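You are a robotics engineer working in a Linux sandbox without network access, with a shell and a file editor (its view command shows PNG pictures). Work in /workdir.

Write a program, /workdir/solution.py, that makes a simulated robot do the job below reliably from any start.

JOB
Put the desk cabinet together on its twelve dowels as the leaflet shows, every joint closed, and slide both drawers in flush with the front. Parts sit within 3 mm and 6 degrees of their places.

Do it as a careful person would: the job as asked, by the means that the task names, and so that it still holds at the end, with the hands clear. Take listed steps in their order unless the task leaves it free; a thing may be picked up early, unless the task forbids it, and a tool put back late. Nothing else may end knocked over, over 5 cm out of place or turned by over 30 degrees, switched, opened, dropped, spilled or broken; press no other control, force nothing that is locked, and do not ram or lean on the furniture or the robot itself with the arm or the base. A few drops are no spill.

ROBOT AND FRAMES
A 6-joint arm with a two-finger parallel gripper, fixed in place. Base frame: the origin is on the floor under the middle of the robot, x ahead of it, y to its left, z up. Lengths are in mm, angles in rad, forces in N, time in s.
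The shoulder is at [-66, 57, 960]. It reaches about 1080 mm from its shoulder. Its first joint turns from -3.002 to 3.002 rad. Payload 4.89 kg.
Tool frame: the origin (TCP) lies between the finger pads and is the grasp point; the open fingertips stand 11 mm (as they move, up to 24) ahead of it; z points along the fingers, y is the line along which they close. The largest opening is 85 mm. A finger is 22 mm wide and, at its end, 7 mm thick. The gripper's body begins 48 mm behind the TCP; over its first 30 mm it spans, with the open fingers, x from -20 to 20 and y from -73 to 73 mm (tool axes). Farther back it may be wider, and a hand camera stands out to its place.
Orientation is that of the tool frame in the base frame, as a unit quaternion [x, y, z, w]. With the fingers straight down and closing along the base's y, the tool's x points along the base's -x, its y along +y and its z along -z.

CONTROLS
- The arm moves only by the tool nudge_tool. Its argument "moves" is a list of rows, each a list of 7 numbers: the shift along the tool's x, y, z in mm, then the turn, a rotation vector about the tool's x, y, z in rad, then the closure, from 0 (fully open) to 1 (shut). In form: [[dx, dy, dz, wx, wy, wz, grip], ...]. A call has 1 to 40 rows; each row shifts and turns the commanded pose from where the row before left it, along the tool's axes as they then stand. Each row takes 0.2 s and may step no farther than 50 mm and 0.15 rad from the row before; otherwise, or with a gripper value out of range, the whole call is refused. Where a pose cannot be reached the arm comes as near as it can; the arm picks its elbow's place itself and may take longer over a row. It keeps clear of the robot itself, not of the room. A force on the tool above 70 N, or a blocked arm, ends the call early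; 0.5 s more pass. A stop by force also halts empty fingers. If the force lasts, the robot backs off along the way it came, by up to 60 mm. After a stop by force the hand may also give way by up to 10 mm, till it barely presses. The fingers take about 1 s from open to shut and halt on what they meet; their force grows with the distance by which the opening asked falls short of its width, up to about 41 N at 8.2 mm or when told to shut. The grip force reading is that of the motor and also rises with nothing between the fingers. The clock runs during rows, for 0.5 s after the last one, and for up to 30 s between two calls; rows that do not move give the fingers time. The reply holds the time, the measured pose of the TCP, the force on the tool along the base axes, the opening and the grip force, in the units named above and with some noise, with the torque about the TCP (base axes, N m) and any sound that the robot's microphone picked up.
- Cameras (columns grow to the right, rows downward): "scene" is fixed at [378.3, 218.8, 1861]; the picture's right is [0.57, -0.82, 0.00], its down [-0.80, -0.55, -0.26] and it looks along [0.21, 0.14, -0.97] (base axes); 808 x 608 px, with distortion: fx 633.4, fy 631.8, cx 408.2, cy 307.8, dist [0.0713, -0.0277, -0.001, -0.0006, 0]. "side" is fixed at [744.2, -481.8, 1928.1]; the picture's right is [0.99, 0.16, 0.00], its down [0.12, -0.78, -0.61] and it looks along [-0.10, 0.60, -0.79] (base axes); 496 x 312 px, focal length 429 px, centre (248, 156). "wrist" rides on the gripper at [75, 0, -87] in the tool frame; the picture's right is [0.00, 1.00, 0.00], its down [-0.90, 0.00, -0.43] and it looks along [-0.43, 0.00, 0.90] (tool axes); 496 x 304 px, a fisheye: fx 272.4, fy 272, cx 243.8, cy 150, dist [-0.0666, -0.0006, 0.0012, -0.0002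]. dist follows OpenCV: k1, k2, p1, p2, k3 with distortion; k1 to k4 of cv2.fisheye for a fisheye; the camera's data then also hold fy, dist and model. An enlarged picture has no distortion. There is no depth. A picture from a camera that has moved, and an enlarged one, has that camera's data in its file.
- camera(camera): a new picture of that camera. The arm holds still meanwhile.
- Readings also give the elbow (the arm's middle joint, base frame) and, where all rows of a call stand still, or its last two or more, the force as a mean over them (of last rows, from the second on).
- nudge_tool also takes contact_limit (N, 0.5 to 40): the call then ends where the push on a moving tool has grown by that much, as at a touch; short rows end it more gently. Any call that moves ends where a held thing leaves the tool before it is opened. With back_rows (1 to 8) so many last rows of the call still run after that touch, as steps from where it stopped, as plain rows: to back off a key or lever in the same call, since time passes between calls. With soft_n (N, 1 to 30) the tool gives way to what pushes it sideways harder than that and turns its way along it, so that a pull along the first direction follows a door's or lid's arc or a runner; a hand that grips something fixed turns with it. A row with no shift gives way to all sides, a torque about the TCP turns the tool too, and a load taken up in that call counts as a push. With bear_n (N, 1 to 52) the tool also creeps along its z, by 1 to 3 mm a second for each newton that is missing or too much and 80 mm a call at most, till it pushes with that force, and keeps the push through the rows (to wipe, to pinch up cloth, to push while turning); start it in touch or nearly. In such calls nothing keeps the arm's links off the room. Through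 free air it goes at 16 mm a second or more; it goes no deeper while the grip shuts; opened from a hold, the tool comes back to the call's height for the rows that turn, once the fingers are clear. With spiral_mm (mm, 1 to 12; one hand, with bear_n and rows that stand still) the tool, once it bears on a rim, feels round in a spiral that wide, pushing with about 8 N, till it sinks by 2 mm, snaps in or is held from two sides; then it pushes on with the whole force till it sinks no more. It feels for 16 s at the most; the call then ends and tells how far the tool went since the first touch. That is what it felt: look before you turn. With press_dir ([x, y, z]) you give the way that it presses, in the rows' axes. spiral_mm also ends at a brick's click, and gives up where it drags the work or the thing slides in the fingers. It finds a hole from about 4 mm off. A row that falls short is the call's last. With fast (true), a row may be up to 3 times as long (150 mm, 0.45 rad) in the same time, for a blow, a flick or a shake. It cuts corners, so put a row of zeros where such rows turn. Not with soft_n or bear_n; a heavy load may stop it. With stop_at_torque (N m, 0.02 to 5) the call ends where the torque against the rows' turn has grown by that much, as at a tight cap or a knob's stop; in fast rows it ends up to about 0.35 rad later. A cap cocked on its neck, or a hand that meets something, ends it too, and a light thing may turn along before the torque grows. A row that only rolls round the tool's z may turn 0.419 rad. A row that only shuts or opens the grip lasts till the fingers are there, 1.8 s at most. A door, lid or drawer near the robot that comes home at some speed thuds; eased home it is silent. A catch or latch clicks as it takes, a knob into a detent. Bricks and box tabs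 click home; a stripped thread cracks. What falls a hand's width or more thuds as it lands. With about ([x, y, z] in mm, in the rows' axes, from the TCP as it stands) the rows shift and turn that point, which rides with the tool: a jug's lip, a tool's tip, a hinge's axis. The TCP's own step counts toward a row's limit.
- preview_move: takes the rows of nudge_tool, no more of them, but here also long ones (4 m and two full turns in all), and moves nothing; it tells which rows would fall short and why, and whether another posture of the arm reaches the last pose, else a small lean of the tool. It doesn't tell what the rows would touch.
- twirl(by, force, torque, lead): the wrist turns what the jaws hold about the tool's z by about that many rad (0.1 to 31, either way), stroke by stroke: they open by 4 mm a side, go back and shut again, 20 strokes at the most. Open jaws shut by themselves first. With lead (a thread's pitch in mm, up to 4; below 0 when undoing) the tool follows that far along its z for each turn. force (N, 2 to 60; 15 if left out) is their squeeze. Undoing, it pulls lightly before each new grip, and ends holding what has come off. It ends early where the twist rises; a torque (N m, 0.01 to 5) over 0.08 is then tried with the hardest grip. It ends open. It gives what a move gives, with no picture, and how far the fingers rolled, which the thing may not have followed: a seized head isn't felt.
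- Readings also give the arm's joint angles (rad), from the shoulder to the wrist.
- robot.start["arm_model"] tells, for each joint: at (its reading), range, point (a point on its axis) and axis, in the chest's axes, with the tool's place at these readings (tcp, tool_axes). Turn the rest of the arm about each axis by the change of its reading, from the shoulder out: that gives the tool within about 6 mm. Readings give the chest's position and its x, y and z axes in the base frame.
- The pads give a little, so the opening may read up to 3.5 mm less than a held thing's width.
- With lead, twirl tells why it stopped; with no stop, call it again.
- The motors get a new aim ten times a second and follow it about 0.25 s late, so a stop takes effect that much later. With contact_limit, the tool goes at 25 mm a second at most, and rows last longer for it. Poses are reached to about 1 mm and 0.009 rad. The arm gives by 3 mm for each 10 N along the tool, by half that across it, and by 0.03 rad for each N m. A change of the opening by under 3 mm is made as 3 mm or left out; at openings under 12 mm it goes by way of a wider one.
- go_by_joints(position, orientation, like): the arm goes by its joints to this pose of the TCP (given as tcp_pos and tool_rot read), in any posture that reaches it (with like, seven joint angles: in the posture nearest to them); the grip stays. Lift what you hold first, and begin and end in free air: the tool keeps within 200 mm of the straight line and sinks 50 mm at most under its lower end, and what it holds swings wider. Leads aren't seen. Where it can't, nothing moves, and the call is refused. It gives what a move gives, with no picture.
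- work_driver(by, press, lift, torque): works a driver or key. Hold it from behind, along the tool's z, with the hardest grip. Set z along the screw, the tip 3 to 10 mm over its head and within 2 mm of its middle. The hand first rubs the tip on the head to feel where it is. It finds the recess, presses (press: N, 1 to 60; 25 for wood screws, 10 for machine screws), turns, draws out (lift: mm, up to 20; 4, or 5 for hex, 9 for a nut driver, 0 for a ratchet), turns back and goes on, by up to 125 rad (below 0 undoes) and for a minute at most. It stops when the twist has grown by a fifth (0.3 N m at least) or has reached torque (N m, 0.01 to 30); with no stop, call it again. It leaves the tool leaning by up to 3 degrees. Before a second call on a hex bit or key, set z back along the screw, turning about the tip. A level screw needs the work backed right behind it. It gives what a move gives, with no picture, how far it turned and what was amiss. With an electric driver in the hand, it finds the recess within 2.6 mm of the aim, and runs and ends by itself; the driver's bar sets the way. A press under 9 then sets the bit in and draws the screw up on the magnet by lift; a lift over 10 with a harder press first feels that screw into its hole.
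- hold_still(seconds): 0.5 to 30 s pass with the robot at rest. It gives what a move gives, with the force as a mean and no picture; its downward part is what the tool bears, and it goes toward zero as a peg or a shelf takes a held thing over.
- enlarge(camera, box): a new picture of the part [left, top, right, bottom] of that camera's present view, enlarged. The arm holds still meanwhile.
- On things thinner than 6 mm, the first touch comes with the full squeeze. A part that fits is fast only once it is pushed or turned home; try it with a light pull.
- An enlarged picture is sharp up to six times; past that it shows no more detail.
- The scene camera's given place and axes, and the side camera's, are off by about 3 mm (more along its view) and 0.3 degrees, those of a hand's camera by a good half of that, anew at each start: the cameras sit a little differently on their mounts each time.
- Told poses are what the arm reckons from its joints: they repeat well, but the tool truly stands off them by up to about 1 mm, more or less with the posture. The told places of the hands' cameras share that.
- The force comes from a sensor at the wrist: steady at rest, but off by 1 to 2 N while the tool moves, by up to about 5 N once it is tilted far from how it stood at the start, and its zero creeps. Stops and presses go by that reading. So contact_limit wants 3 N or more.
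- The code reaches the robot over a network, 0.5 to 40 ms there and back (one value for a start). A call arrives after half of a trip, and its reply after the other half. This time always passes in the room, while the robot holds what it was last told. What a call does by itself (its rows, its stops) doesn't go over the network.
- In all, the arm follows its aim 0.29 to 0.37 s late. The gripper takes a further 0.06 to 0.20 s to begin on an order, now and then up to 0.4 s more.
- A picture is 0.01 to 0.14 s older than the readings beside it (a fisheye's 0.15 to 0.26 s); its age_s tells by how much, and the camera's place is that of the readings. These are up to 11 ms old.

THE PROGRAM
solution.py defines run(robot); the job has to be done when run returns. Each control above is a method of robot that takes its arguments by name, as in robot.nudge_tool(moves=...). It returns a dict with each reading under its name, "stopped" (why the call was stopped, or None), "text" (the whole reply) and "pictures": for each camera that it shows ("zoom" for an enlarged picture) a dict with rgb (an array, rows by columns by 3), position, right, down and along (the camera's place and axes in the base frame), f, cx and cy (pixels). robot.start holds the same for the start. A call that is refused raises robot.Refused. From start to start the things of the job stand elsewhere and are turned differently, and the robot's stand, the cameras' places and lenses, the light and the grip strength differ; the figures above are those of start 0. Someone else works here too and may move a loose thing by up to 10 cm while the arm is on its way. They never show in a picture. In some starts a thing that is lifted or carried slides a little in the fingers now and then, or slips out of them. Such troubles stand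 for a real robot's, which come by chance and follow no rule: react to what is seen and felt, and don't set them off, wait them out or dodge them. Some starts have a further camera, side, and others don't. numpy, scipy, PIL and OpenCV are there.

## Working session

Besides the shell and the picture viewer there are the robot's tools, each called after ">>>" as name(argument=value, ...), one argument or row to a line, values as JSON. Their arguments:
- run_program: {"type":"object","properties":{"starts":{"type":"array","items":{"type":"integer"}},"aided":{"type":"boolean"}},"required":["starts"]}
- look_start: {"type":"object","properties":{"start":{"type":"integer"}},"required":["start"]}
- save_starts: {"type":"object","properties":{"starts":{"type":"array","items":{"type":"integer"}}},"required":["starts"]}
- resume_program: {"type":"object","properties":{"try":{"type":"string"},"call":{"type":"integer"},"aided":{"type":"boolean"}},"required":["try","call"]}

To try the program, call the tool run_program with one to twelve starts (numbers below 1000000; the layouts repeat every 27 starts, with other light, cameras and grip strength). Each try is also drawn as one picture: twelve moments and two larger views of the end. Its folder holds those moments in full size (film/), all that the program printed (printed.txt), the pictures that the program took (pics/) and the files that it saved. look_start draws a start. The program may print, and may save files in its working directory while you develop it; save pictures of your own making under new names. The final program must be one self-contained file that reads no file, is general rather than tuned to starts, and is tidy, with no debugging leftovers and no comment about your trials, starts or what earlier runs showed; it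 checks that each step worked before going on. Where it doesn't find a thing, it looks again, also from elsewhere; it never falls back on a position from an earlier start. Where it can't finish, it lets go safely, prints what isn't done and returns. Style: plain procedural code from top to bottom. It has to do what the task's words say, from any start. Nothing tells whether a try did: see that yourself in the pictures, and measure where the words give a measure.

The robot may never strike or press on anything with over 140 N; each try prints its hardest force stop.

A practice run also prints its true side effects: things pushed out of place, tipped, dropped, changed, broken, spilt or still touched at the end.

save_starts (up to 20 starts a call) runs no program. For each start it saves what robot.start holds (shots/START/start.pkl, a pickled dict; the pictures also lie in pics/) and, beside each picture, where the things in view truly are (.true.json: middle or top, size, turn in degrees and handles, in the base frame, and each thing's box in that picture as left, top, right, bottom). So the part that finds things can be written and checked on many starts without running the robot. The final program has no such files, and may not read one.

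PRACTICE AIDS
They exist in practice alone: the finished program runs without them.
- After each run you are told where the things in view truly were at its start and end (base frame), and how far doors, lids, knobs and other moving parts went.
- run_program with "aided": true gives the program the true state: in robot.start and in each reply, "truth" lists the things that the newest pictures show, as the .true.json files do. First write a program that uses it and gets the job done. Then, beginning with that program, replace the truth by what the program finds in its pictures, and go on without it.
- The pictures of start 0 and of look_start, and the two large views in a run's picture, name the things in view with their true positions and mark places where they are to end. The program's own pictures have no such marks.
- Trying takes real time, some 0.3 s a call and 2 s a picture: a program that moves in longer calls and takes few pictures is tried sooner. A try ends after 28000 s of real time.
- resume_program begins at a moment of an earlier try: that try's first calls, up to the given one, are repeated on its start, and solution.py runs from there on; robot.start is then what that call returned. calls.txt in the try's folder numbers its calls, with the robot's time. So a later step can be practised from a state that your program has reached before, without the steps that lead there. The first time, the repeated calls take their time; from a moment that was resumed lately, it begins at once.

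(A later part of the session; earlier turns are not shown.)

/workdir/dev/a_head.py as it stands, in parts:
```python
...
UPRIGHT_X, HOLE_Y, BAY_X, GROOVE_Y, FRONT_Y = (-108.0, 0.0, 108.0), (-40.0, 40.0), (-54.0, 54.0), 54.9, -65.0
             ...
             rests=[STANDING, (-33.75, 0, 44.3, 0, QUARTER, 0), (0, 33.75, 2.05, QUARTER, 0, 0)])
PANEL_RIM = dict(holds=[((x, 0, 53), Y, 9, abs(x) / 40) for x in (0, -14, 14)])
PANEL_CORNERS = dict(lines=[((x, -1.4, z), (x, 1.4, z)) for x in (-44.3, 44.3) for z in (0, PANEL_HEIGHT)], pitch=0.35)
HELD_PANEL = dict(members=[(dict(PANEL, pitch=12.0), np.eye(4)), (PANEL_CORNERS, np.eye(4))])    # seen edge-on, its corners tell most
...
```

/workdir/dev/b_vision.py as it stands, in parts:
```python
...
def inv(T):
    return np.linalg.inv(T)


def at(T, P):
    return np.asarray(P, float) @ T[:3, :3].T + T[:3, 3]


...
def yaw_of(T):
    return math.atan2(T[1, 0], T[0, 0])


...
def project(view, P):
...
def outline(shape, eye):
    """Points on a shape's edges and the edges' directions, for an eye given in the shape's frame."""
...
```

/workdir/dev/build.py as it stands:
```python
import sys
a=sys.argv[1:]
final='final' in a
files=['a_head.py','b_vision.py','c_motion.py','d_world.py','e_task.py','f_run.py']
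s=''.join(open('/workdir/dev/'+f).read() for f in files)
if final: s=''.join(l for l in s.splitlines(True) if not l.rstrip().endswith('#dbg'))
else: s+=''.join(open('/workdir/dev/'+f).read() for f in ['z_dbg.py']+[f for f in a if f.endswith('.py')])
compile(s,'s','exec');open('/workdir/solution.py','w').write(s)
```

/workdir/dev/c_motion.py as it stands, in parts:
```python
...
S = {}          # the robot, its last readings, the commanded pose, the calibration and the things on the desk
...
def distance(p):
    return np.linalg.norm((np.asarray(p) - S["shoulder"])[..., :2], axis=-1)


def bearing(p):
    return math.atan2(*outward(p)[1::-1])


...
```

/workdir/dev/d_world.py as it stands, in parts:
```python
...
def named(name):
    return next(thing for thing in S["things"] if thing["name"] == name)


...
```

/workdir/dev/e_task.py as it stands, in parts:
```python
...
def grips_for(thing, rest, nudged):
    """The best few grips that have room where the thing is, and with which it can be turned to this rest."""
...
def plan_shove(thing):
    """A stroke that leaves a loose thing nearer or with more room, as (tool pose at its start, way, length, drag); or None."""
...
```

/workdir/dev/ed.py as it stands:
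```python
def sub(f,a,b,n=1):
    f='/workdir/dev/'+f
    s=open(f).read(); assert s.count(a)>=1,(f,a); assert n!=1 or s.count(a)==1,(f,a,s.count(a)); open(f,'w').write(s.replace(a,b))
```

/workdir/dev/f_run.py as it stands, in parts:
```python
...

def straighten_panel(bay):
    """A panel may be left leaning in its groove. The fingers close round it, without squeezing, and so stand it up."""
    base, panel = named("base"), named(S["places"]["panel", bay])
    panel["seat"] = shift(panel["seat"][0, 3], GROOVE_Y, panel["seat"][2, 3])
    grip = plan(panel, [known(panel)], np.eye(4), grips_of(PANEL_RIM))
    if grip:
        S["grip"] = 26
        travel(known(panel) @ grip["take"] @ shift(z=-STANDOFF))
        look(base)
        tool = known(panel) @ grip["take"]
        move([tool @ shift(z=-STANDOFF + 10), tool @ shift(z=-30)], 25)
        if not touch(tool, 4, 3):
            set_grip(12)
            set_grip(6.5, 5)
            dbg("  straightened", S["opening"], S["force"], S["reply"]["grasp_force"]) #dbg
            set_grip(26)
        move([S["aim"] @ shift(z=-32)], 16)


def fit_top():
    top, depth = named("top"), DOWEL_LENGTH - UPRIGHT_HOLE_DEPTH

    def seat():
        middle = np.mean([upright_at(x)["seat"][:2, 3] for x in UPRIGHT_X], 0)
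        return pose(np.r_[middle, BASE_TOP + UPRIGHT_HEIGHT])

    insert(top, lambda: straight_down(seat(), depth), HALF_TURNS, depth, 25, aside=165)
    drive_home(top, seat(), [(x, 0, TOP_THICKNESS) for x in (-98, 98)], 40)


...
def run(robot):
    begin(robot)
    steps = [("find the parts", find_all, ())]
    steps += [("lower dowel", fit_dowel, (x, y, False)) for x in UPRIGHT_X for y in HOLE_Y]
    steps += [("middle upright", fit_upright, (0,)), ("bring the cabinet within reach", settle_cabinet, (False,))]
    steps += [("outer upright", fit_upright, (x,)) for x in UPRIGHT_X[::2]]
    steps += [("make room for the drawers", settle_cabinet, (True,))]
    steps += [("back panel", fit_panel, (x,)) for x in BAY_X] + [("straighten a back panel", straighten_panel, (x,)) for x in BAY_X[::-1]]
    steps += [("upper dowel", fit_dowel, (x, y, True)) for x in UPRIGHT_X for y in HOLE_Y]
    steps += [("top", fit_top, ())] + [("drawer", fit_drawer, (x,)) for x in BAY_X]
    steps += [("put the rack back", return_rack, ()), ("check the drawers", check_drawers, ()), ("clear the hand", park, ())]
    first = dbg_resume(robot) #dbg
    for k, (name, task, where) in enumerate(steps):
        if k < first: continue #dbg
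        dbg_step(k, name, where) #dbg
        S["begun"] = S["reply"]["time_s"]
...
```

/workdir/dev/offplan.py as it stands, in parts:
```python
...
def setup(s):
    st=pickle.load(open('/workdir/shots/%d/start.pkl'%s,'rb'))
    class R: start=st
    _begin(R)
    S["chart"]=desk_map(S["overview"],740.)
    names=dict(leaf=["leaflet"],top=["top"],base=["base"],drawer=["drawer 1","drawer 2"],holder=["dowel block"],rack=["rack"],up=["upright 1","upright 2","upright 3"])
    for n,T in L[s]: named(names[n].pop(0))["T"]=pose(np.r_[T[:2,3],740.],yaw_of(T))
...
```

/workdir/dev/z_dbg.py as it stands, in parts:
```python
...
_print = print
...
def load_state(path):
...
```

>>> run_program(
  starts=[26,25,24,531],
  aided=true,
)

```text
start 26: the program ran to its end; ended at 488 s after 297 calls; force stops 0; side effects: none; picture: runs/049_start26/film.png
truly, at the start (base frame, mm): cabinet base middle [694.0, 452.0, 750.0], turned -50.0 degrees; beech dowel middle [339.0, 614.0, 762.0], turned -48.0 degrees; beech dowel middle [366.0, 584.0, 762.0], turned -48.0 degrees; beech dowel middle [393.0, 554.0, 762.0], turned -48.0 degrees; beech dowel middle [419.0, 524.0, 762.0], turned -48.0 degrees; beech dowel middle [369.0, 640.0, 762.0], turned -48.0 degrees; beech dowel middle [396.0, 611.0, 762.0], turned -48.0 degrees; beech dowel middle [423.0, 581.0, 762.0], turned -48.0 degrees; beech dowel middle [449.0, 551.0, 762.0], turned -48.0 degrees; beech dowel middle [399.0, 667.0, 762.0], turned -48.0 degrees; beech dowel middle [426.0, 637.0, 762.0], turned -48.0 degrees; beech dowel middle [452.0, 607.0, 762.0], turned -48.0 degrees; beech dowel middle [479.0, 578.0, 762.0], turned -48.0 degrees; cabinet upright middle [575.0, 361.0, 770.0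], turned 9.0 degrees; cabinet upright middle [735.0, 263.0, 770.0], turned 129.0 degrees; cabinet upright middle [956.0, 77.0, 770.0], turned -35.0 degrees
truly, at the end (base frame, mm): cabinet base middle [694.0, 452.0, 750.0], turned -50.0 degrees; beech dowel middle [733.0, 344.0, 764.0], turned -80.0 degrees; beech dowel middle [369.0, 640.0, 762.0], turned -48.0 degrees; beech dowel middle [396.0, 611.0, 762.0], turned -48.0 degrees; beech dowel middle [794.0, 395.0, 764.0], turned -44.0 degrees; beech dowel middle [399.0, 667.0, 762.0], turned -48.0 degrees; beech dowel middle [426.0, 637.0, 762.0], turned -48.0 degrees; beech dowel middle [452.0, 607.0, 762.0], turned -48.0 degrees; beech dowel middle [479.0, 578.0, 762.0], turned -48.0 degrees; cabinet upright middle [693.0, 452.0, 791.0], turned -50.0 degrees; cabinet upright middle [624.0, 535.0, 791.0], turned 130.0 degrees; cabinet upright middle [956.0, 77.0, 770.0], turned -35.0 degrees; thin back panel middle [798.0, 112.0, 780.0], turned -53.0 degrees; yellow drawer middle [880.0, 368.0, 769.0], turned -43.0 degrees; thin back panel middle [838.0, 142.0, 780.0], turned -53.0 degrees; teal drawer middle [1040.0, 319.0, 769.0], turned -27.0 degrees
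[229] lower dowel: the dowel 6 slipped in the fingers
[401] outer upright: no way was found to take the upright 3
[414] outer upright: no way was found to take the upright 3
[426] outer upright: no way was found to take the upright 3
[438] outer upright: no way was found to take the upright 3
[450] outer upright: no way was found to take the upright 3
[463] outer upright: no way was found to take the upright 3
[475] outer upright: no way was found to take the upright 3
[488] Not done: outer upright, make room for the drawers, back panel, back panel, straighten a back panel, straighten a back panel, upper dowel, upper dowel, upper dowel, upper dowel, upper dowel, upper dowel, top, drawer, drawer, put the rack back, check the drawers, clear the hand
[488] TRUE beech dowel 12 ['22', '24']
[488] TRUE cabinet base (0 0 10 y-0 t0)
[488] TRUE cabinet upright (-109 -0 51 y-0 t0) (-1 -1 51 y-0 t0) (456 -41 30 y15 t0)

start 25: the program ran to its end; ended at 1225 s after 649 calls; force stops 0; side effects: none; picture: runs/049_start25/film.png
truly, at the start (base frame, mm): cabinet base middle [665.0, 351.0, 750.0], turned 120.0 degrees; beech dowel middle [365.0, 468.0, 762.0], turned -41.0 degrees; beech dowel middle [396.0, 442.0, 762.0], turned -41.0 degrees; beech dowel middle [426.0, 415.0, 762.0], turned -41.0 degrees; beech dowel middle [456.0, 389.0, 762.0], turned -41.0 degrees; beech dowel middle [392.0, 498.0, 762.0], turned -41.0 degrees; beech dowel middle [422.0, 472.0, 762.0], turned -41.0 degrees; beech dowel middle [452.0, 445.0, 762.0], turned -41.0 degrees; beech dowel middle [482.0, 419.0, 762.0], turned -41.0 degrees; beech dowel middle [418.0, 528.0, 762.0], turned -41.0 degrees; beech dowel middle [448.0, 502.0, 762.0], turned -41.0 degrees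; beech dowel middle [478.0, 475.0, 762.0], turned -41.0 degrees; beech dowel middle [508.0, 449.0, 762.0], turned -41.0 degrees; cabinet upright middle [989.0, -41.0, 770.0], turned -37.0 degrees; cabinet upright middle [837.0, 165.0, 770.0], turned 41.0 degrees; cabinet upright middle [887.0, -84.0, 770.0], turned 45.0 degrees
truly, at the end (base frame, mm): cabinet base middle [651.0, 338.0, 750.0], turned 118.0 degrees; cabinet upright middle [600.0, 434.0, 791.0], turned -62.0 degrees; cabinet upright middle [651.0, 337.0, 791.0], turned 118.0 degrees; cabinet upright middle [702.0, 243.0, 791.0], turned 118.0 degrees; thin back panel middle [628.0, 265.0, 786.0], turned -62.0 degrees; yellow drawer middle [692.0, 299.0, 790.0], turned 118.0 degrees; thin back panel middle [577.0, 360.0, 786.0], turned 118.0 degrees; teal drawer middle [642.0, 395.0, 790.0], turned 118.0 degrees; cabinet top middle [651.0, 338.0, 843.0], turned -62.0 degrees
[515] back panel: the back panel 1 slipped in the fingers
[1225] The cabinet is together and both drawers are in.
[1225] TRUE beech dowel 12 ['24', '77']
[1225] TRUE cabinet base (0 0 10 y0 t0)
[1225] TRUE cabinet upright (109 0 51 y0 t0) (-1 0 51 y0 t0) (-108 -1 51 y0 t0)

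start 24: the program ran to its end; ended at 1249 s after 705 calls; force stops 0; side effects: none; picture: runs/049_start24/film.png
truly, at the start (base frame, mm): cabinet base middle [706.0, 448.0, 750.0], turned 11.0 degrees; beech dowel middle [416.0, 662.0, 762.0], turned -65.0 degrees; beech dowel middle [432.0, 626.0, 762.0], turned -65.0 degrees; beech dowel middle [449.0, 590.0, 762.0], turned -65.0 degrees; beech dowel middle [466.0, 553.0, 762.0], turned -65.0 degrees; beech dowel middle [452.0, 679.0, 762.0], turned -65.0 degrees; beech dowel middle [469.0, 643.0, 762.0], turned -65.0 degrees; beech dowel middle [485.0, 606.0, 762.0], turned -65.0 degrees; beech dowel middle [502.0, 570.0, 762.0], turned -65.0 degrees; beech dowel middle [488.0, 696.0, 762.0], turned -65.0 degrees; beech dowel middle [505.0, 659.0, 762.0], turned -65.0 degrees; beech dowel middle [522.0, 623.0, 762.0], turned -65.0 degrees; beech dowel middle [538.0, 587.0, 762.0], turned -65.0 degrees; cabinet upright middle [797.0, 303.0, 770.0], turned -31.0 degrees; cabinet upright middle [817.0, 251.0, 770.0], turned -45.0 degrees; cabinet upright middle [863.0, 230.0, 770.0], turned 132.0 degrees
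truly, at the end (base frame, mm): cabinet base middle [704.0, 448.0, 750.0], turned 11.0 degrees; cabinet upright middle [704.0, 448.0, 791.0], turned 11.0 degrees; cabinet upright middle [598.0, 428.0, 791.0], turned 11.0 degrees; cabinet upright middle [811.0, 468.0, 791.0], turned -170.0 degrees; thin back panel middle [641.0, 490.0, 786.0], turned 11.0 degrees; yellow drawer middle [655.0, 420.0, 790.0], turned 11.0 degrees; thin back panel middle [746.0, 514.0, 786.0], turned 11.0 degrees; teal drawer middle [761.0, 439.0, 790.0], turned 10.0 degrees; cabinet top middle [704.0, 448.0, 843.0], turned -170.0 degrees
[519] back panel: the back panel 1 slipped in the fingers
[1248] The cabinet is together and both drawers are in.
[1248] TRUE beech dowel 7 ['24', '77']
[1248] TRUE cabinet base (0 -0 10 y1 t0)
[1248] TRUE cabinet top (0 -0 103 y-0 t0)
[1248] TRUE cabinet upright (-108 -0 51 y1 t0) (0 -0 51 y1 t0) (109 0 51 y-0 t0)
[1248] TRUE teal drawer (54 -19 50 y-0 t0)
[1248] TRUE thin back panel (-54 53 46 y1 t3) (53 57 46 y1 t4)
[1248] TRUE yellow drawer (-53 -19 50 y1 t0)

start 531: the program ran to its end; ended at 1315 s after 726 calls; force stops 0; side effects: none; picture: runs/049_start531/film.png
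truly, at the start (base frame, mm): cabinet base middle [836.0, 396.0, 750.0], turned 134.0 degrees; beech dowel middle [514.0, 395.0, 762.0], turned -33.0 degrees; beech dowel middle [548.0, 373.0, 762.0], turned -33.0 degrees; beech dowel middle [581.0, 352.0, 762.0], turned -33.0 degrees; beech dowel middle [615.0, 330.0, 762.0], turned -33.0 degrees; beech dowel middle [536.0, 429.0, 762.0], turned -33.0 degrees; beech dowel middle [569.0, 407.0, 762.0], turned -33.0 degrees; beech dowel middle [603.0, 386.0, 762.0], turned -33.0 degrees; beech dowel middle [637.0, 364.0, 762.0], turned -33.0 degrees; beech dowel middle [557.0, 462.0, 762.0], turned -33.0 degrees; beech dowel middle [591.0, 441.0, 762.0], turned -33.0 degrees; beech dowel middle [625.0, 419.0, 762.0], turned -33.0 degrees; beech dowel middle [658.0, 398.0, 762.0], turned -33.0 degrees; cabinet upright middle [802.0, 159.0, 770.0], turned 62.0 degrees; cabinet upright middle [714.0, 291.0, 770.0], turned 117.0 degrees; cabinet upright middle [991.0, -46.0, 770.0], turned 76.0 degrees
truly, at the end (base frame, mm): cabinet base middle [762.0, 289.0, 750.0], turned 37.0 degrees; cabinet upright middle [675.0, 225.0, 791.0], turned 37.0 degrees; cabinet upright middle [761.0, 290.0, 791.0], turned 36.0 degrees; cabinet upright middle [848.0, 354.0, 791.0], turned 37.0 degrees; thin back panel middle [687.0, 300.0, 786.0], turned 37.0 degrees; yellow drawer middle [729.0, 242.0, 790.0], turned 37.0 degrees; thin back panel middle [771.0, 367.0, 786.0], turned 37.0 degrees; teal drawer middle [817.0, 306.0, 790.0], turned 36.0 degrees; cabinet top middle [762.0, 289.0, 843.0], turned 37.0 degrees
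[1063] drawer: the yellow drawer slipped in the fingers
[1315] The cabinet is together and both drawers are in.
[1315] TRUE beech dowel 12 ['24', '77']
[1315] TRUE cabinet base (0 0 10 y0 t0)
[1315] TRUE cabinet upright (-108 1 51 y0 t0) (-0 1 51 y-1 t0) (108 1 51 y0 t0)
```

```bash
cd /workdir; sed -n '/^\[22[0-9]\]/,/^\[41[5-9]\]/p' runs/049_start26/log.txt | cut -c1-200 | head -120; grep -h "straightened" runs/049*/log.txt; cd dev; python3 lean.py 049_start24 049_start25 049_start531 | sed 's/ 21:.*//'
```

```text
[220]   look dowel block [-0.3  0.3  0.8] 0 0.82
[220]   look dowel block [-0.3  0.3  0.8] 0 0.81
[220]   seat dowel 6 [ 0.1 -0.5  0.1] [0.9 0.7 0. ] 0.75
[225]   gripped 9.9 [-0.2 -0.1  0.6]
[229]      mv {} p [627.9 510.5 872.8] F [-0.5 -0.1 -0.7] M [0.0, -0.07, 0.0] w 0.0 heard: thud / stopped in row 8: the held thing left the tool; the commanded pose is now the measured one
[229] !!!! lower dowel: the dowel 6 slipped in the fingers
[240]   check leaflet [0.3 0.4 0. ] 0.98
[240]   check top [-0.  -0.   3.9] 0.83
[240]   check base [2.2 0.2 5.1] 0.84
[240]   check drawer 1 [ 2.  -0.   2.9] 0.89
[240]   check drawer 2 [ 4.2 -0.3  2.8] 0.87
[240]   check dowel block [1.9 1.2 0.6] 0.78
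[240]   check rack [-0.1  0.1  1.7] 0.79
[240]   check upright 1 [-0.1 -0.2 -0. ] 0.86
[240]   check upright 2 [-0.1  0.3  0.6] 0.78
[240]   check upright 3 [-0.1 -0.1 -0.4] 0.67
[242]     guess dowel 6 [613.9 572.5 747.1] [-67.6  71.3  18.8] 0.97 0.97 46
[242]     guess dowel 6 [613.9 572.5 747.1] [-67.6  71.3  18.8] 0.97 0.97 46
[242]     guess dowel 6 [613.9 572.5 747.1] [46.3 86.6 18.8] 0.97 0.97 46
[242]     guess dowel 6 [614.2 572.7 746.2] [ 2.3 98.1 19.2] 0.97 0.97 44
[242]     guess dowel 6 [614.2 572.7 746.2] [ 2.3 98.1 19.2] 0.97 0.97 44
[242]     guess dowel 6 [613.  572.4 750.1] [  0.5 100.    0.3] 0.92 0.92 40
[255]     inspected dowel 6 [612.  572.1 745.8] [68.6 72.7  0.1] 0.95 0.95 [91, 91, 91, 91, 91, 91, 53, 53]
[255]     level [612.  572.1 745.8] 0.95 0.95 90 0.9
[255]   dowel from its hole [-252.8  -41.3  -16. ] 1.5707963267948963
[260]   check leaflet [-0.2 -0.2 -0. ] 0.98
[260]   check top [-0. -0.  4.] 0.83
[260]   check base [2.1 0.2 5.2] 0.84
[260]   check drawer 1 [ 2.1 -0.   2.7] 0.89
[260]   check drawer 2 [ 4.3 -0.3  2.7] 0.89
[260]   check dowel block [1.4 0.7 2.4] 0.77
[260]   check rack [0.  0.  1.4] 0.8
[260]   check upright 1 [-0.1 -0.1 -0.2] 0.86
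[260]   check upright 2 [ 0.2 -0.3  0. ] 0.8
[260]   check upright 3 [-0.3 -0.2 -0.2] 0.68
[260]   check dowel 6 [ 3.5  0.9 -0. ] 0.92
[260] move dowel 6 from [599.7 561.8 745. ] to [580. 600. 740.] [0. 0. 1.] None
[260] pick dowel 6 lean 40 room 3.1 [ 0.  20.4 29. ]  pinch
[266]   look dowel 6 [0.2 0.3 0.3] 2 0.86
[266]   look dowel 6 [0.2 0.3 0.3] 2 0.86
[271]   gripped 9.9 [-0.8  0.4  0.1]
[279]   in hand dowel 6 [-0.   0.3 -0. ] [-0.5  1.9  0.7] 0.99
[285] pick dowel 6 lean 0 room 8.1 [ 0.  0. 41.]  
[294]   look dowel 6 [-0.3  0.4  0.4] 41 0.83
[294]   look dowel 6 [-0.3  0.5  0.3] -66 0.82
[299]   gripped 9.9 [ 0.  -0.4  0.1]
[304]   in hand dowel 6 [ 0.   0.3 -0. ] [ 0.3  4.1 -0. ] 0.95
[304]   look base [0.1 0.2 0.5] 2 0.81
[304]   look base [0.1 0.2 0.5] 2 0.81
[309]   lowered 5.0 [0.3 0.4]
[311]        press 4.91 [2.  1.6 5.3]
[313]        press 3.11 [ 0.8 -0.7  7.2]
[315]        press 2.81 [-0.1 -1.  10.6]
[316]        press 2.11 [ 1.7  0.7 11.7]
[317]        press 1.61 [-1.7 -0.8 10. ]
[319]        press 0.91 [ 1.2  1.1 11.3]
[320]        press 0.91 [ 1.5  1.  11.1]
[328]   touch 5.23
[330]        press 1.03 [-0.4 -0.1 12.4]
[332]        press -0.07 [-2.2 -0.7 29. ]
[334]   pressed 0.13
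[334] === step 7 middle upright (0,) real 248 cpu 21
[334] pick upright 1 lean 0 room 8.0 [ 0.   0.  58.9]  
[341]   look upright 1 [ 1.3  1.  -0. ] -4 0.39
[341]   look upright 1 [-3.1  0.2  0.2] -7 0.95
[346]   gripped 17.9 [ 0.4 -0.4 -0.1]
[351]   in hand upright 1 [-0.1  0.2  0.2] [ 0.4  1.2 -0. ] 0.91
[351]   look base [-0.2 -0.2  0.4] -1 0.83
[351]   look base [-0.2 -0.2  0.4] -1 0.83
[356]   lowered 0.1 [-0.3 -0. ]
[364]   pressed 0.33
[365] === step 8 bring the cabinet within reach (False,) real 270 cpu 22
[365] === step 9 outer upright (-108.0,) real 270 cpu 22
[365] pick upright 2 lean 0 room 8.0 [ 0.   0.  58.9]  
[370]   look upright 2 [1.3 0.4 0.4] 11 0.28
[370]   look upright 2 [-4.3  1.6  0.1] 2 0.96
[375]   gripped 17.9 [-0.8 -0.7  1. ]
[381]   in hand upright 2 [ 0.5 -0.3  0.3] [-0.8 -6.   0.7] 0.36
[381]   in hand upright 2 [0.4 0.3 5.8] [  0.6 -11.6   2.6] 0.93
[381]   look base [-0.5  0.  -0. ] 1 0.83
[381]   look base [-0.5  0.  -0. ] 1 0.83
[386]   lowered 0.2 [ 0.2 -0.2]
[393]   pressed 0.53
[394] === step 10 outer upright (108.0,) real 294 cpu 22
[401]   check leaflet [ 2. -2.  0.] 0.98
[401]   check top [-0.   0.   3.9] 0.82
[401]   check base [2.7 0.3 4.6] 0.79
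[401]   check drawer 1 [2.  0.1 2.9] 0.89
[401]   check drawer 2 [ 4.2 -0.3  2.7] 0.89
[401]   check dowel block [ 2.2  1.5 -0.4] 0.77
[401]   check rack [-0.  -0.   1.7] 0.79
[401]   check upright 3 [-0.3 -0.2 -0.2] 0.68
[401] !!!! outer upright: no way was found to take the upright 3
[412]   check leaflet [-1.6  0.5 -0. ] 0.98
[412]   check top [-0. -0.  4.] 0.82
[412]   check base [2.5 0.3 4.9] 0.79
[412]   check drawer 1 [1.9 0.  3. ] 0.89
[412]   check drawer 2 [ 4.  -0.3  3.1] 0.88
[412]   check dowel block [1.7 1.  1.5] 0.76
[412]   check rack [ 0.2 -0.1  1.3] 0.79
[412]   check upright 3 [ 0.  -0.  -0.4] 0.67
[414]   check leaflet [-0.2 -0.2 -0. ] 0.98
[414]   check top [-0.  -0.   4.1] 0.82
[414]   check base [2.7 0.2 4.5] 0.79
[414]   check drawer 1 [ 2.2 -0.1  2.6] 0.89
[414]   check drawer 2 [ 4.4 -0.3  2.6] 0.89
[414]   check dowel block [1.4 0.9 2.1] 0.78
[414]   check rack [ 0.1 -0.1  1.4] 0.79
[414]   check upright 3 [-0.3 -0.2 -0.4] 0.68
[414] !!!! outer upright: no way was found to take the upright 3
[424]   check leaflet [0. 4. 0.] 0.0
[424]   check top [-0.   0.1  3.9] 0.82
[424]   check base [2.6 0.2 4.6] 0.79
[424]   check drawer 1 [1.9 0.1 3. ] 0.9
[424]   check drawer 2 [ 4.1 -0.3  2.8] 0.87
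[424]   check dowel block [1.7 1.  1.5] 0.76
[424]   check rack [0.1 0.1 1.4] 0.79
[424]   check upright 3 [ 0.3  0.2 -0.5] 0.68
[426]   check leaflet [0.1 0.1 0. ] 0.98
[426]   check top [-0.   0.   3.9] 0.83
[613]   straightened 5.9 [ 0.5 -0.1 -0.3] 0.1
[624]   straightened 5.9 [ 0.6 -0.6 -0.3] 0.1
[614]   straightened 6.0 [ 0.2  0.  -0.2] 0.0
[630]   straightened 6.0 [ 0.1 -0.2  0.1] 0.1
[664]   straightened 6.0 [ 0.2 -0.3  0.3] 0.1
[676]   straightened 6.0 [ 0.5 -0.2  0.7] 0.1
049_start24 yaw 10
   -1 13:-2.2 14:-0.3 15:-2.2 16:-2.2? 17:-2.6? 18:-2.1 19:-2.1 20:-1.4?
   1 14:-0.0 15:-0.1 16:0.0? 17:-0.0? 18:2.4? 19:2.1? 20:1.9
049_start25 yaw 118
   -1 13:2.2 14:2.3 15:2.4 16:-1.2 17:-1.2 18:-1.3 19:0.2 20:0.1?
   1 14:-0.1 15:-0.0 16:0.0? 17:-0.0 18:0.0 19:0.1 20:0.1
049_start531 yaw 37
   -1 13:2.3 13:2.2 14:2.2 15:2.3 16:-2.1 17:-2.3? 18:-2.2 19:-2.3 20:0.0?
   1 14:-0.1 15:0.0 16:0.0? 17:0.0? 18:2.4 19:2.2 20:2.3
```

```bash
cd /workdir/dev; python3 - <<'E'
from ed import sub
import re
s=open('f_run.py').read()
a=s.index('def straighten_panel'); b=s.index('def fit_top')
open('f_run.py','w').write(s[:a]+s[b:])
sub('f_run.py',''' + [("straighten a back panel", straighten_panel, (x,)) for x in BAY_X[::-1]]''','')
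sub('a_head.py','''PANEL_RIM = dict(holds=[((x, 0, 53), Y, 9, abs(x) / 40) for x in (0, -14, 14)])
''','')
E
cp ../dev_old11/offplan.py .; python3 build.py; cat > x7.py <<'E'
import sys,glob
__name__="x"
exec(open('/workdir/dev/offplan.py').read())
setup(1); out=[]
load_state(glob.glob('/workdir/runs/049_start26/state10*')[0])
u=named("upright 3"); T=u["T"]
_print(T[:3,3],math.degrees(yaw_of(T)),distance(T[:3,3]),math.degrees(bearing(T[:3,3])),S["desk"],S["scene_error"][:3,3])
for t in S["things"]:
    if not t["host"]: _print(t["name"],t["T"][:3,3],round(math.degrees(yaw_of(t["T"]))))
for n in (False,True): _print(n,len(grips_for(u,np.eye(4),n)))
_print(plan_shove(u))
E
python3 x7.py; cd ..; ls runs/049_start26/pics | head -20
```

```text
[973.9 923.5 740. ] 33.63342296534824 1299.0843403822819 45.30264815137068 739.9888682511087 [-8.8 -0.5 -0. ]
leaflet [1166.6   28.   740. ] 52
top [460.6 776.8 740. ] 132
base [693.2 451.7 740. ] -50
drawer 1 [889.1 374.3 740. ] -43
drawer 2 [1046.9  326.2  740. ] -27
dowel block [409.6 595.2 740. ] 132
rack [821.4 123.5 740. ] 128
upright 3 [973.9 923.5 740. ] 34
False 0
True 0
None
000_scene.json
000_scene.png
000_side.json
000_side.png
000_wrist.json
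000_wrist.png
005_scene.json
005_scene.png
006_zoom.json
006_zoom.png
007_zoom.json
007_zoom.png
009_zoom.json
009_zoom.png
010_zoom.json
010_zoom.png
013_zoom.json
013_zoom.png
015_zoom.json
015_zoom.png
```

```bash
cd /workdir; head -16 runs/049_start26/log.txt; sed -n 300,390p dev/b_vision.py; cd dev; cat >> x7.py <<'E'
st=cv2.imread('/workdir/runs/049_start26/pics/005_scene.png')
v=dict(S["overview"]); im=cv2.resize(st,None,fx=1.5,fy=1.5)
for t in S["things"]:
    if not t["host"]:
        P,_=outline(t["shape"],at(inv(t["T"]),v["T"][:3,3]))
        for q in project(v,at(t["T"],P)): cv2.circle(im,tuple(int(a) for a in q*1.5),1,(0,0,255),-1)
cv2.imwrite('/workdir/pics/a.png',im)
E
python3 x7.py >/dev/null
```

```text
[0] === step 0 find the parts () real 0 cpu 0
[6]   found leaflet [1175.4   28.4  740. ] 52 0.97 0.97
[6]   found top [469.4 777.2 743.9] 132 0.82 0.82
[6]   found base [702.6 452.2 748. ] -50 0.85 0.85
[6]   found drawer 1 [897.9 374.8 744.9] -43 0.9 0.9
[6]   found drawer 2 [1055.8  326.6  747. ] -27 0.87 0.87
[6]   found dowel block [419.5 596.  743.8] 132 0.77 0.77
[6]   found rack [830.2 123.9 741.5] 128 0.8 0.8
[6]   found upright 1 [587.  360.4 739.7] 100 0.86 0.86
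[6]   found upright 2 [747.8 261.  740.4] 38 0.79 0.79
[6]   found upright 3 [982.7 924.  739.6] 34 0.67 0.67
[22] cal [692.6 448.8 743.4] [   0.8    2.1 -875.5] 0.98
[26] cal [695.8 450.5 744.4] [   1.     3.  -875.3] 0.96
[31] cal [694.4 453.2 744.7] [   0.1    3.7 -875.4] 0.99
[35] cal [695.1 450.8 744.3] [   5.4    1.  -874.7] 0.98
[40] cal [691.6 451.5 743.9] [  -1.3   -0.3 -875.4] 0.97


def desk_map(view, height):
    """A chart of all within the arm's reach, with the places that lie on the desk's green top."""
    chart = chart_of(view, height, (100, -600), (1400, 1100), 2.5)
    flat, inside = from_above(chart, 0)
    flat = cv2.GaussianBlur(flat, (0, 0), 1.5)
    green = flat[..., 1] - (flat[..., 0] + flat[..., 2]) / 2
    limit = 0.35 * np.percentile(green[inside], 88) + 0.65 * np.percentile(green[inside], 20)
    top = ndimage.binary_opening((green > limit) & inside, iterations=3)
    labels = ndimage.label(top)[0]
    top = labels == np.argmax(np.bincount(labels.ravel())[1:]) + 1
    hull = cv2.convexHull(np.argwhere(top)[:, ::-1].astype(np.int32))
    chart["desk"] = cv2.fillConvexPoly(np.zeros(top.shape, np.uint8), hull, 1) > 0
    return chart


def edge_layer(chart, z, direction):
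    """How much each place of the chart looks like an edge at height z that runs in this direction (in 15 degree steps)."""
    if z not in chart["layers"]:
        flat, inside = from_above(chart, z)
        flat = cv2.GaussianBlur(flat, (0, 0), 0.6)
        grey = flat.mean(2, keepdims=True)
        flat = np.concatenate([grey, 2 * (flat - grey)], 2)
        gx, gy = cv2.Scharr(flat, cv2.CV_32F, 1, 0) / 32, cv2.Scharr(flat, cv2.CV_32F, 0, 1) / 32
        xx, yy, xy = dot(gx, gx), dot(gy, gy), dot(gx, gy)
        chart["layers"][z] = dict(c=(yy - xx) / (xx + yy + 1e-9), s=-2 * xy / (xx + yy + 1e-9), g=inside * (xx + yy) / (xx + yy + 0.07 ** 2))
    layer = chart["layers"][z]
    if direction not in layer:
        a = direction * math.pi / 6
        along = np.maximum(layer["c"] * math.cos(a) + layer["s"] * math.sin(a), 0) ** 3 * layer["g"]
        layer[direction] = ((cv2.dilate(along, np.ones((3, 3), np.uint8)) + along) * 127).astype(np.uint8)
    return layer[direction]


def corners(bodies):
    return np.concatenate([at(T, [(x, y, z) for x in (lo[0], hi[0]) for y in (lo[1], hi[1]) for z in (lo[2], hi[2])]) for T, lo, hi in bodies])


def cells_of(chart, P):
    return np.round((P[..., :2] - [chart["x"][0, 0], chart["y"][0, 0]]) / chart["cell"]).astype(np.int32)


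def read_off(chart, values, P):
    cells = np.clip(cells_of(chart, P), 0, np.array(values.shape[::-1]) - 1)
    return values[cells[..., 1], cells[..., 0]]


def covered(chart, bodies):
    mask = np.zeros(chart["x"].shape, np.uint8)
    for body in bodies:
        cv2.fillConvexPoly(mask, cv2.convexHull(cells_of(chart, corners([body]))), 1)
    return mask > 0


def overlap(sizes, by):
    """The parts of two equal grids that cover each other when the second is read that many cells further on."""
    return tuple(slice(max(0, -k), n - max(0, k)) for n, k in zip(sizes, by)), tuple(slice(max(0, k), n + min(0, k)) for n, k in zip(sizes, by))


def candidates(chart, shape, free, count):
    """The poses on the free places of the chart in which the shape's edges match it best, each after its merit."""
    cell, body = chart["cell"], solids(shape, np.eye(4), -0.02)
    best, best_yaw = np.full(free.shape, -1e3, np.float32), np.zeros(free.shape, np.float32)
    for yaw in np.arange(0, shape["period"], np.clip(2.8 * cell / np.abs(corners(body)[:, :2]).max(), 0.04, 0.15)):
        eye = at(pose(yaw=-yaw), chart["eye"])
        P, D = outline(shape, eye)
        D = D[:, :2] - D[:, 2:] * eye[:2] / eye[2]
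        seen = np.flatnonzero((np.linalg.norm(D, axis=1) > 0.3) & ~hidden(eye, P, body))
        some = seen[np.linspace(0, len(seen) - 1, min(110, len(seen))).astype(int)]
        cells = np.round(at(pose(yaw=yaw), P[some])[:, 1::-1] / cell).astype(int)
        directions = np.round((np.arctan2(D[some, 1], D[some, 0]) + yaw) * 12 / math.pi).astype(int) % 12
        total = np.zeros(free.shape, np.uint16)
        for by, level, direction in zip(cells, np.round(P[some, 2] / (2.8 * cell)), directions):
            here, there = overlap(free.shape, by)
            total[here] += edge_layer(chart, level * 2.8 * cell, direction)[there]
        merit = (total * np.float32(1 / 254 / len(some)) - 0.2) * len(seen)
        best_yaw[merit > best] = yaw
        best = np.maximum(best, merit)
    best[~free] = -1e3
    found = []
    for _ in range(count):
        j, i = np.unravel_index(np.argmax(best), best.shape)
        found.append((float(best[j, i]), pose((chart["x"][j, i], chart["y"][j, i], chart["height"]), best_yaw[j, i])))
        best[max(0, j - 8):j + 9, max(0, i - 8):i + 9] = -1e3
    return found
```

View /workdir/pics/a.png

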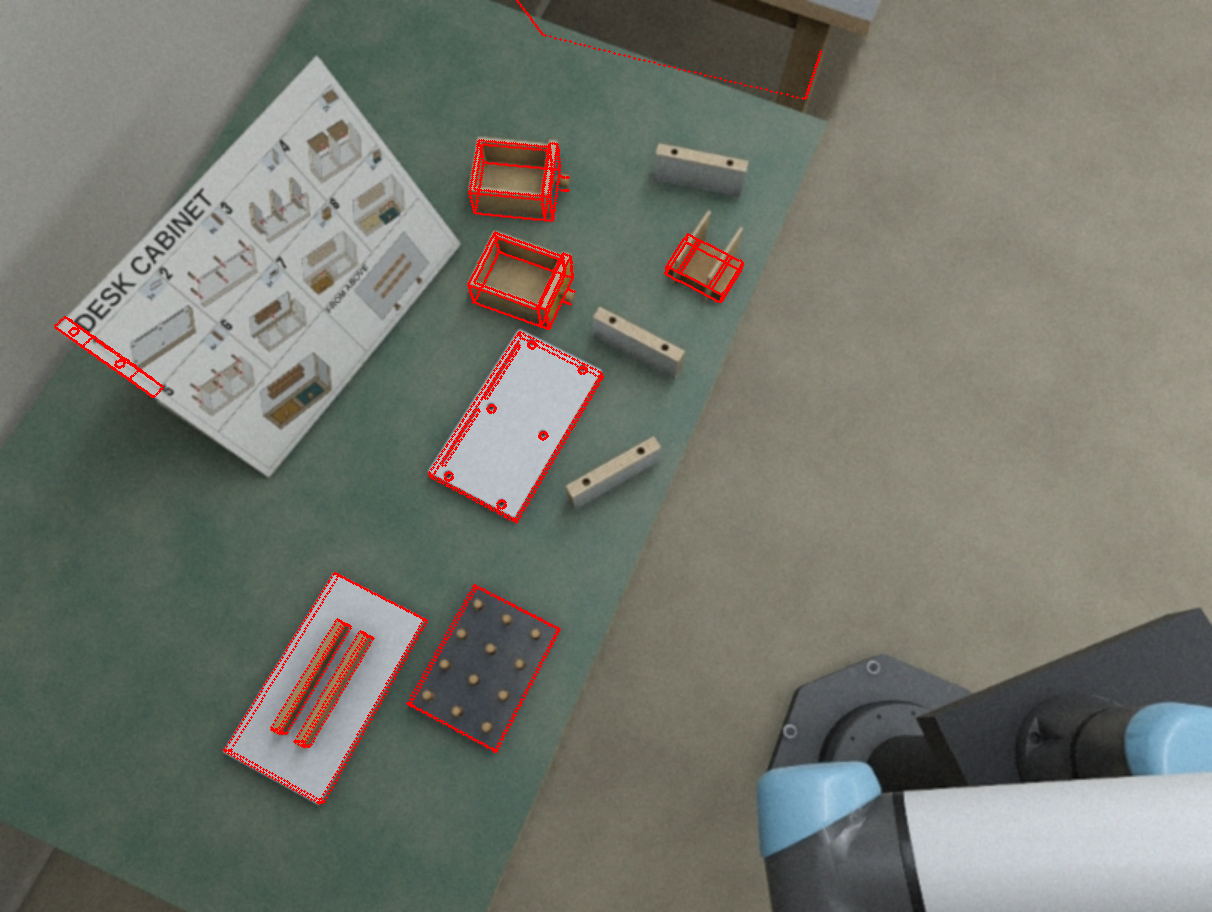

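>>> save_starts(
  starts=[21,22,23,24,25,26,48,49,50,51,52,53,75,76,77,78,79,80,107,134],
)

```text
shots/21: start.pkl, pics/000_scene.true.json, pics/000_wrist.true.json, pics/000_side.true.json
shots/22: start.pkl, pics/000_scene.true.json, pics/000_wrist.true.json, pics/000_side.true.json
shots/23: start.pkl, pics/000_scene.true.json, pics/000_wrist.true.json, pics/000_side.true.json
shots/24: start.pkl, pics/000_scene.true.json, pics/000_wrist.true.json, pics/000_side.true.json
shots/25: start.pkl, pics/000_scene.true.json, pics/000_wrist.true.json, pics/000_side.true.json
shots/26: start.pkl, pics/000_scene.true.json, pics/000_wrist.true.json, pics/000_side.true.json
shots/48: start.pkl, pics/000_scene.true.json, pics/000_wrist.true.json, pics/000_side.true.json
shots/49: start.pkl, pics/000_scene.true.json, pics/000_wrist.true.json, pics/000_side.true.json
shots/50: start.pkl, pics/000_scene.true.json, pics/000_wrist.true.json, pics/000_side.true.json
shots/51: start.pkl, pics/000_scene.true.json, pics/000_wrist.true.json, pics/000_side.true.json
shots/52: start.pkl, pics/000_scene.true.json, pics/000_wrist.true.json, pics/000_side.true.json
shots/53: start.pkl, pics/000_scene.true.json, pics/000_wrist.true.json, pics/000_side.true.json
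shots/75: start.pkl, pics/000_scene.true.json, pics/000_wrist.true.json, pics/000_side.true.json
shots/76: start.pkl, pics/000_scene.true.json, pics/000_wrist.true.json, pics/000_side.true.json
shots/77: start.pkl, pics/000_scene.true.json, pics/000_wrist.true.json, pics/000_side.true.json
shots/78: start.pkl, pics/000_scene.true.json, pics/000_wrist.true.json, pics/000_side.true.json
shots/79: start.pkl, pics/000_scene.true.json, pics/000_wrist.true.json, pics/000_side.true.json
shots/80: start.pkl, pics/000_scene.true.json, pics/000_wrist.true.json, pics/000_side.true.json
shots/107: start.pkl, pics/000_scene.true.json, pics/000_wrist.true.json, pics/000_side.true.json
shots/134: start.pkl, pics/000_scene.true.json, pics/000_wrist.true.json, pics/000_side.true.json
```

>>> save_starts(
  starts=[1080,1081,1082,1083,1084,1085,1086,1087,1088,1089,1090,1091,1092,1093,1094,1095,1096,1097,1098,1099],
)

```text
shots/1080: start.pkl, pics/000_scene.true.json, pics/000_wrist.true.json, pics/000_side.true.json
shots/1081: start.pkl, pics/000_scene.true.json, pics/000_wrist.true.json, pics/000_side.true.json
shots/1082: start.pkl, pics/000_scene.true.json, pics/000_wrist.true.json, pics/000_side.true.json
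shots/1083: start.pkl, pics/000_scene.true.json, pics/000_wrist.true.json, pics/000_side.true.json
shots/1084: start.pkl, pics/000_scene.true.json, pics/000_wrist.true.json, pics/000_side.true.json
shots/1085: start.pkl, pics/000_scene.true.json, pics/000_wrist.true.json, pics/000_side.true.json
shots/1086: start.pkl, pics/000_scene.true.json, pics/000_wrist.true.json, pics/000_side.true.json
shots/1087: start.pkl, pics/000_scene.true.json, pics/000_wrist.true.json, pics/000_side.true.json
shots/1088: start.pkl, pics/000_scene.true.json, pics/000_wrist.true.json, pics/000_side.true.json
shots/1089: start.pkl, pics/000_scene.true.json, pics/000_wrist.true.json, pics/000_side.true.json
shots/1090: start.pkl, pics/000_scene.true.json, pics/000_wrist.true.json, pics/000_side.true.json
shots/1091: start.pkl, pics/000_scene.true.json, pics/000_wrist.true.json, pics/000_side.true.json
shots/1092: start.pkl, pics/000_scene.true.json, pics/000_wrist.true.json, pics/000_side.true.json
shots/1093: start.pkl, pics/000_scene.true.json, pics/000_wrist.true.json, pics/000_side.true.json
shots/1094: start.pkl, pics/000_scene.true.json, pics/000_wrist.true.json, pics/000_side.true.json
shots/1095: start.pkl, pics/000_scene.true.json, pics/000_wrist.true.json, pics/000_side.true.json
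shots/1096: start.pkl, pics/000_scene.true.json, pics/000_wrist.true.json, pics/000_side.true.json
shots/1097: start.pkl, pics/000_scene.true.json, pics/000_wrist.true.json, pics/000_side.true.json
shots/1098: start.pkl, pics/000_scene.true.json, pics/000_wrist.true.json, pics/000_side.true.json
shots/1099: start.pkl, pics/000_scene.true.json, pics/000_wrist.true.json, pics/000_side.true.json
```

>>> save_starts(
  starts=[1100,1101,1102,1103,1104,1105,1106,1107,1108,1109,1110,1111,1112,1113,1114,1115,1116,1117,1118,1119],
)

```text
shots/1100: start.pkl, pics/000_scene.true.json, pics/000_wrist.true.json, pics/000_side.true.json
shots/1101: start.pkl, pics/000_scene.true.json, pics/000_wrist.true.json, pics/000_side.true.json
shots/1102: start.pkl, pics/000_scene.true.json, pics/000_wrist.true.json, pics/000_side.true.json
shots/1103: start.pkl, pics/000_scene.true.json, pics/000_wrist.true.json, pics/000_side.true.json
shots/1104: start.pkl, pics/000_scene.true.json, pics/000_wrist.true.json, pics/000_side.true.json
shots/1105: start.pkl, pics/000_scene.true.json, pics/000_wrist.true.json, pics/000_side.true.json
shots/1106: start.pkl, pics/000_scene.true.json, pics/000_wrist.true.json, pics/000_side.true.json
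shots/1107: start.pkl, pics/000_scene.true.json, pics/000_wrist.true.json, pics/000_side.true.json
shots/1108: start.pkl, pics/000_scene.true.json, pics/000_wrist.true.json, pics/000_side.true.json
shots/1109: start.pkl, pics/000_scene.true.json, pics/000_wrist.true.json, pics/000_side.true.json
shots/1110: start.pkl, pics/000_scene.true.json, pics/000_wrist.true.json, pics/000_side.true.json
shots/1111: start.pkl, pics/000_scene.true.json, pics/000_wrist.true.json, pics/000_side.true.json
shots/1112: start.pkl, pics/000_scene.true.json, pics/000_wrist.true.json, pics/000_side.true.json
shots/1113: start.pkl, pics/000_scene.true.json, pics/000_wrist.true.json, pics/000_side.true.json
shots/1114: start.pkl, pics/000_scene.true.json, pics/000_wrist.true.json, pics/000_side.true.json
shots/1115: start.pkl, pics/000_scene.true.json, pics/000_wrist.true.json, pics/000_side.true.json
shots/1116: start.pkl, pics/000_scene.true.json, pics/000_wrist.true.json, pics/000_side.true.json
shots/1117: start.pkl, pics/000_scene.true.json, pics/000_wrist.true.json, pics/000_side.true.json
shots/1118: start.pkl, pics/000_scene.true.json, pics/000_wrist.true.json, pics/000_side.true.json
shots/1119: start.pkl, pics/000_scene.true.json, pics/000_wrist.true.json, pics/000_side.true.json
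```

>>> save_starts(
  starts=[1120,1121,1122,1123,1124,1125,1126,1127,1128,1129,1130,1131,1132,1133,1134,1135,1136,1137,1138,1139],
)

```text
shots/1120: start.pkl, pics/000_scene.true.json, pics/000_wrist.true.json, pics/000_side.true.json
shots/1121: start.pkl, pics/000_scene.true.json, pics/000_wrist.true.json, pics/000_side.true.json
shots/1122: start.pkl, pics/000_scene.true.json, pics/000_wrist.true.json, pics/000_side.true.json
shots/1123: start.pkl, pics/000_scene.true.json, pics/000_wrist.true.json, pics/000_side.true.json
shots/1124: start.pkl, pics/000_scene.true.json, pics/000_wrist.true.json, pics/000_side.true.json
shots/1125: start.pkl, pics/000_scene.true.json, pics/000_wrist.true.json, pics/000_side.true.json
shots/1126: start.pkl, pics/000_scene.true.json, pics/000_wrist.true.json, pics/000_side.true.json
shots/1127: start.pkl, pics/000_scene.true.json, pics/000_wrist.true.json, pics/000_side.true.json
shots/1128: start.pkl, pics/000_scene.true.json, pics/000_wrist.true.json, pics/000_side.true.json
shots/1129: start.pkl, pics/000_scene.true.json, pics/000_wrist.true.json, pics/000_side.true.json
shots/1130: start.pkl, pics/000_scene.true.json, pics/000_wrist.true.json, pics/000_side.true.json
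shots/1131: start.pkl, pics/000_scene.true.json, pics/000_wrist.true.json, pics/000_side.true.json
shots/1132: start.pkl, pics/000_scene.true.json, pics/000_wrist.true.json, pics/000_side.true.json
shots/1133: start.pkl, pics/000_scene.true.json, pics/000_wrist.true.json, pics/000_side.true.json
shots/1134: start.pkl, pics/000_scene.true.json, pics/000_wrist.true.json, pics/000_side.true.json
shots/1135: start.pkl, pics/000_scene.true.json, pics/000_wrist.true.json, pics/000_side.true.json
shots/1136: start.pkl, pics/000_scene.true.json, pics/000_wrist.true.json, pics/000_side.true.json
shots/1137: start.pkl, pics/000_scene.true.json, pics/000_wrist.true.json, pics/000_side.true.json
shots/1138: start.pkl, pics/000_scene.true.json, pics/000_wrist.true.json, pics/000_side.true.json
shots/1139: start.pkl, pics/000_scene.true.json, pics/000_wrist.true.json, pics/000_side.true.json
```

>>> save_starts(
  starts=[1140,1141,1142,1143,1144,1145,1146,1147,1148,1149,1150,1151,1152,1153,1154,1155,1156,1157,1158,1159],
)

```text
shots/1140: start.pkl, pics/000_scene.true.json, pics/000_wrist.true.json, pics/000_side.true.json
shots/1141: start.pkl, pics/000_scene.true.json, pics/000_wrist.true.json, pics/000_side.true.json
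shots/1142: start.pkl, pics/000_scene.true.json, pics/000_wrist.true.json, pics/000_side.true.json
shots/1143: start.pkl, pics/000_scene.true.json, pics/000_wrist.true.json, pics/000_side.true.json
shots/1144: start.pkl, pics/000_scene.true.json, pics/000_wrist.true.json, pics/000_side.true.json
shots/1145: start.pkl, pics/000_scene.true.json, pics/000_wrist.true.json, pics/000_side.true.json
shots/1146: start.pkl, pics/000_scene.true.json, pics/000_wrist.true.json, pics/000_side.true.json
shots/1147: start.pkl, pics/000_scene.true.json, pics/000_wrist.true.json, pics/000_side.true.json
shots/1148: start.pkl, pics/000_scene.true.json, pics/000_wrist.true.json, pics/000_side.true.json
shots/1149: start.pkl, pics/000_scene.true.json, pics/000_wrist.true.json, pics/000_side.true.json
shots/1150: start.pkl, pics/000_scene.true.json, pics/000_wrist.true.json, pics/000_side.true.json
shots/1151: start.pkl, pics/000_scene.true.json, pics/000_wrist.true.json, pics/000_side.true.json
shots/1152: start.pkl, pics/000_scene.true.json, pics/000_wrist.true.json, pics/000_side.true.json
shots/1153: start.pkl, pics/000_scene.true.json, pics/000_wrist.true.json, pics/000_side.true.json
shots/1154: start.pkl, pics/000_scene.true.json, pics/000_wrist.true.json, pics/000_side.true.json
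shots/1155: start.pkl, pics/000_scene.true.json, pics/000_wrist.true.json, pics/000_side.true.json
shots/1156: start.pkl, pics/000_scene.true.json, pics/000_wrist.true.json, pics/000_side.true.json
shots/1157: start.pkl, pics/000_scene.true.json, pics/000_wrist.true.json, pics/000_side.true.json
shots/1158: start.pkl, pics/000_scene.true.json, pics/000_wrist.true.json, pics/000_side.true.json
shots/1159: start.pkl, pics/000_scene.true.json, pics/000_wrist.true.json, pics/000_side.true.json
```

>>> save_starts(
  starts=[1160,1161,1162,1163,1164,1165,1166,1167,1168,1169,1170,1171,1172,1173,1174,1175,1176,1177,1178,1179],
)

```text
shots/1160: start.pkl, pics/000_scene.true.json, pics/000_wrist.true.json, pics/000_side.true.json
shots/1161: start.pkl, pics/000_scene.true.json, pics/000_wrist.true.json, pics/000_side.true.json
shots/1162: start.pkl, pics/000_scene.true.json, pics/000_wrist.true.json, pics/000_side.true.json
shots/1163: start.pkl, pics/000_scene.true.json, pics/000_wrist.true.json, pics/000_side.true.json
shots/1164: start.pkl, pics/000_scene.true.json, pics/000_wrist.true.json, pics/000_side.true.json
shots/1165: start.pkl, pics/000_scene.true.json, pics/000_wrist.true.json, pics/000_side.true.json
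shots/1166: start.pkl, pics/000_scene.true.json, pics/000_wrist.true.json, pics/000_side.true.json
shots/1167: start.pkl, pics/000_scene.true.json, pics/000_wrist.true.json, pics/000_side.true.json
shots/1168: start.pkl, pics/000_scene.true.json, pics/000_wrist.true.json, pics/000_side.true.json
shots/1169: start.pkl, pics/000_scene.true.json, pics/000_wrist.true.json, pics/000_side.true.json
shots/1170: start.pkl, pics/000_scene.true.json, pics/000_wrist.true.json, pics/000_side.true.json
shots/1171: start.pkl, pics/000_scene.true.json, pics/000_wrist.true.json, pics/000_side.true.json
shots/1172: start.pkl, pics/000_scene.true.json, pics/000_wrist.true.json, pics/000_side.true.json
shots/1173: start.pkl, pics/000_scene.true.json, pics/000_wrist.true.json, pics/000_side.true.json
shots/1174: start.pkl, pics/000_scene.true.json, pics/000_wrist.true.json, pics/000_side.true.json
shots/1175: start.pkl, pics/000_scene.true.json, pics/000_wrist.true.json, pics/000_side.true.json
shots/1176: start.pkl, pics/000_scene.true.json, pics/000_wrist.true.json, pics/000_side.true.json
shots/1177: start.pkl, pics/000_scene.true.json, pics/000_wrist.true.json, pics/000_side.true.json
shots/1178: start.pkl, pics/000_scene.true.json, pics/000_wrist.true.json, pics/000_side.true.json
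shots/1179: start.pkl, pics/000_scene.true.json, pics/000_wrist.true.json, pics/000_side.true.json
```

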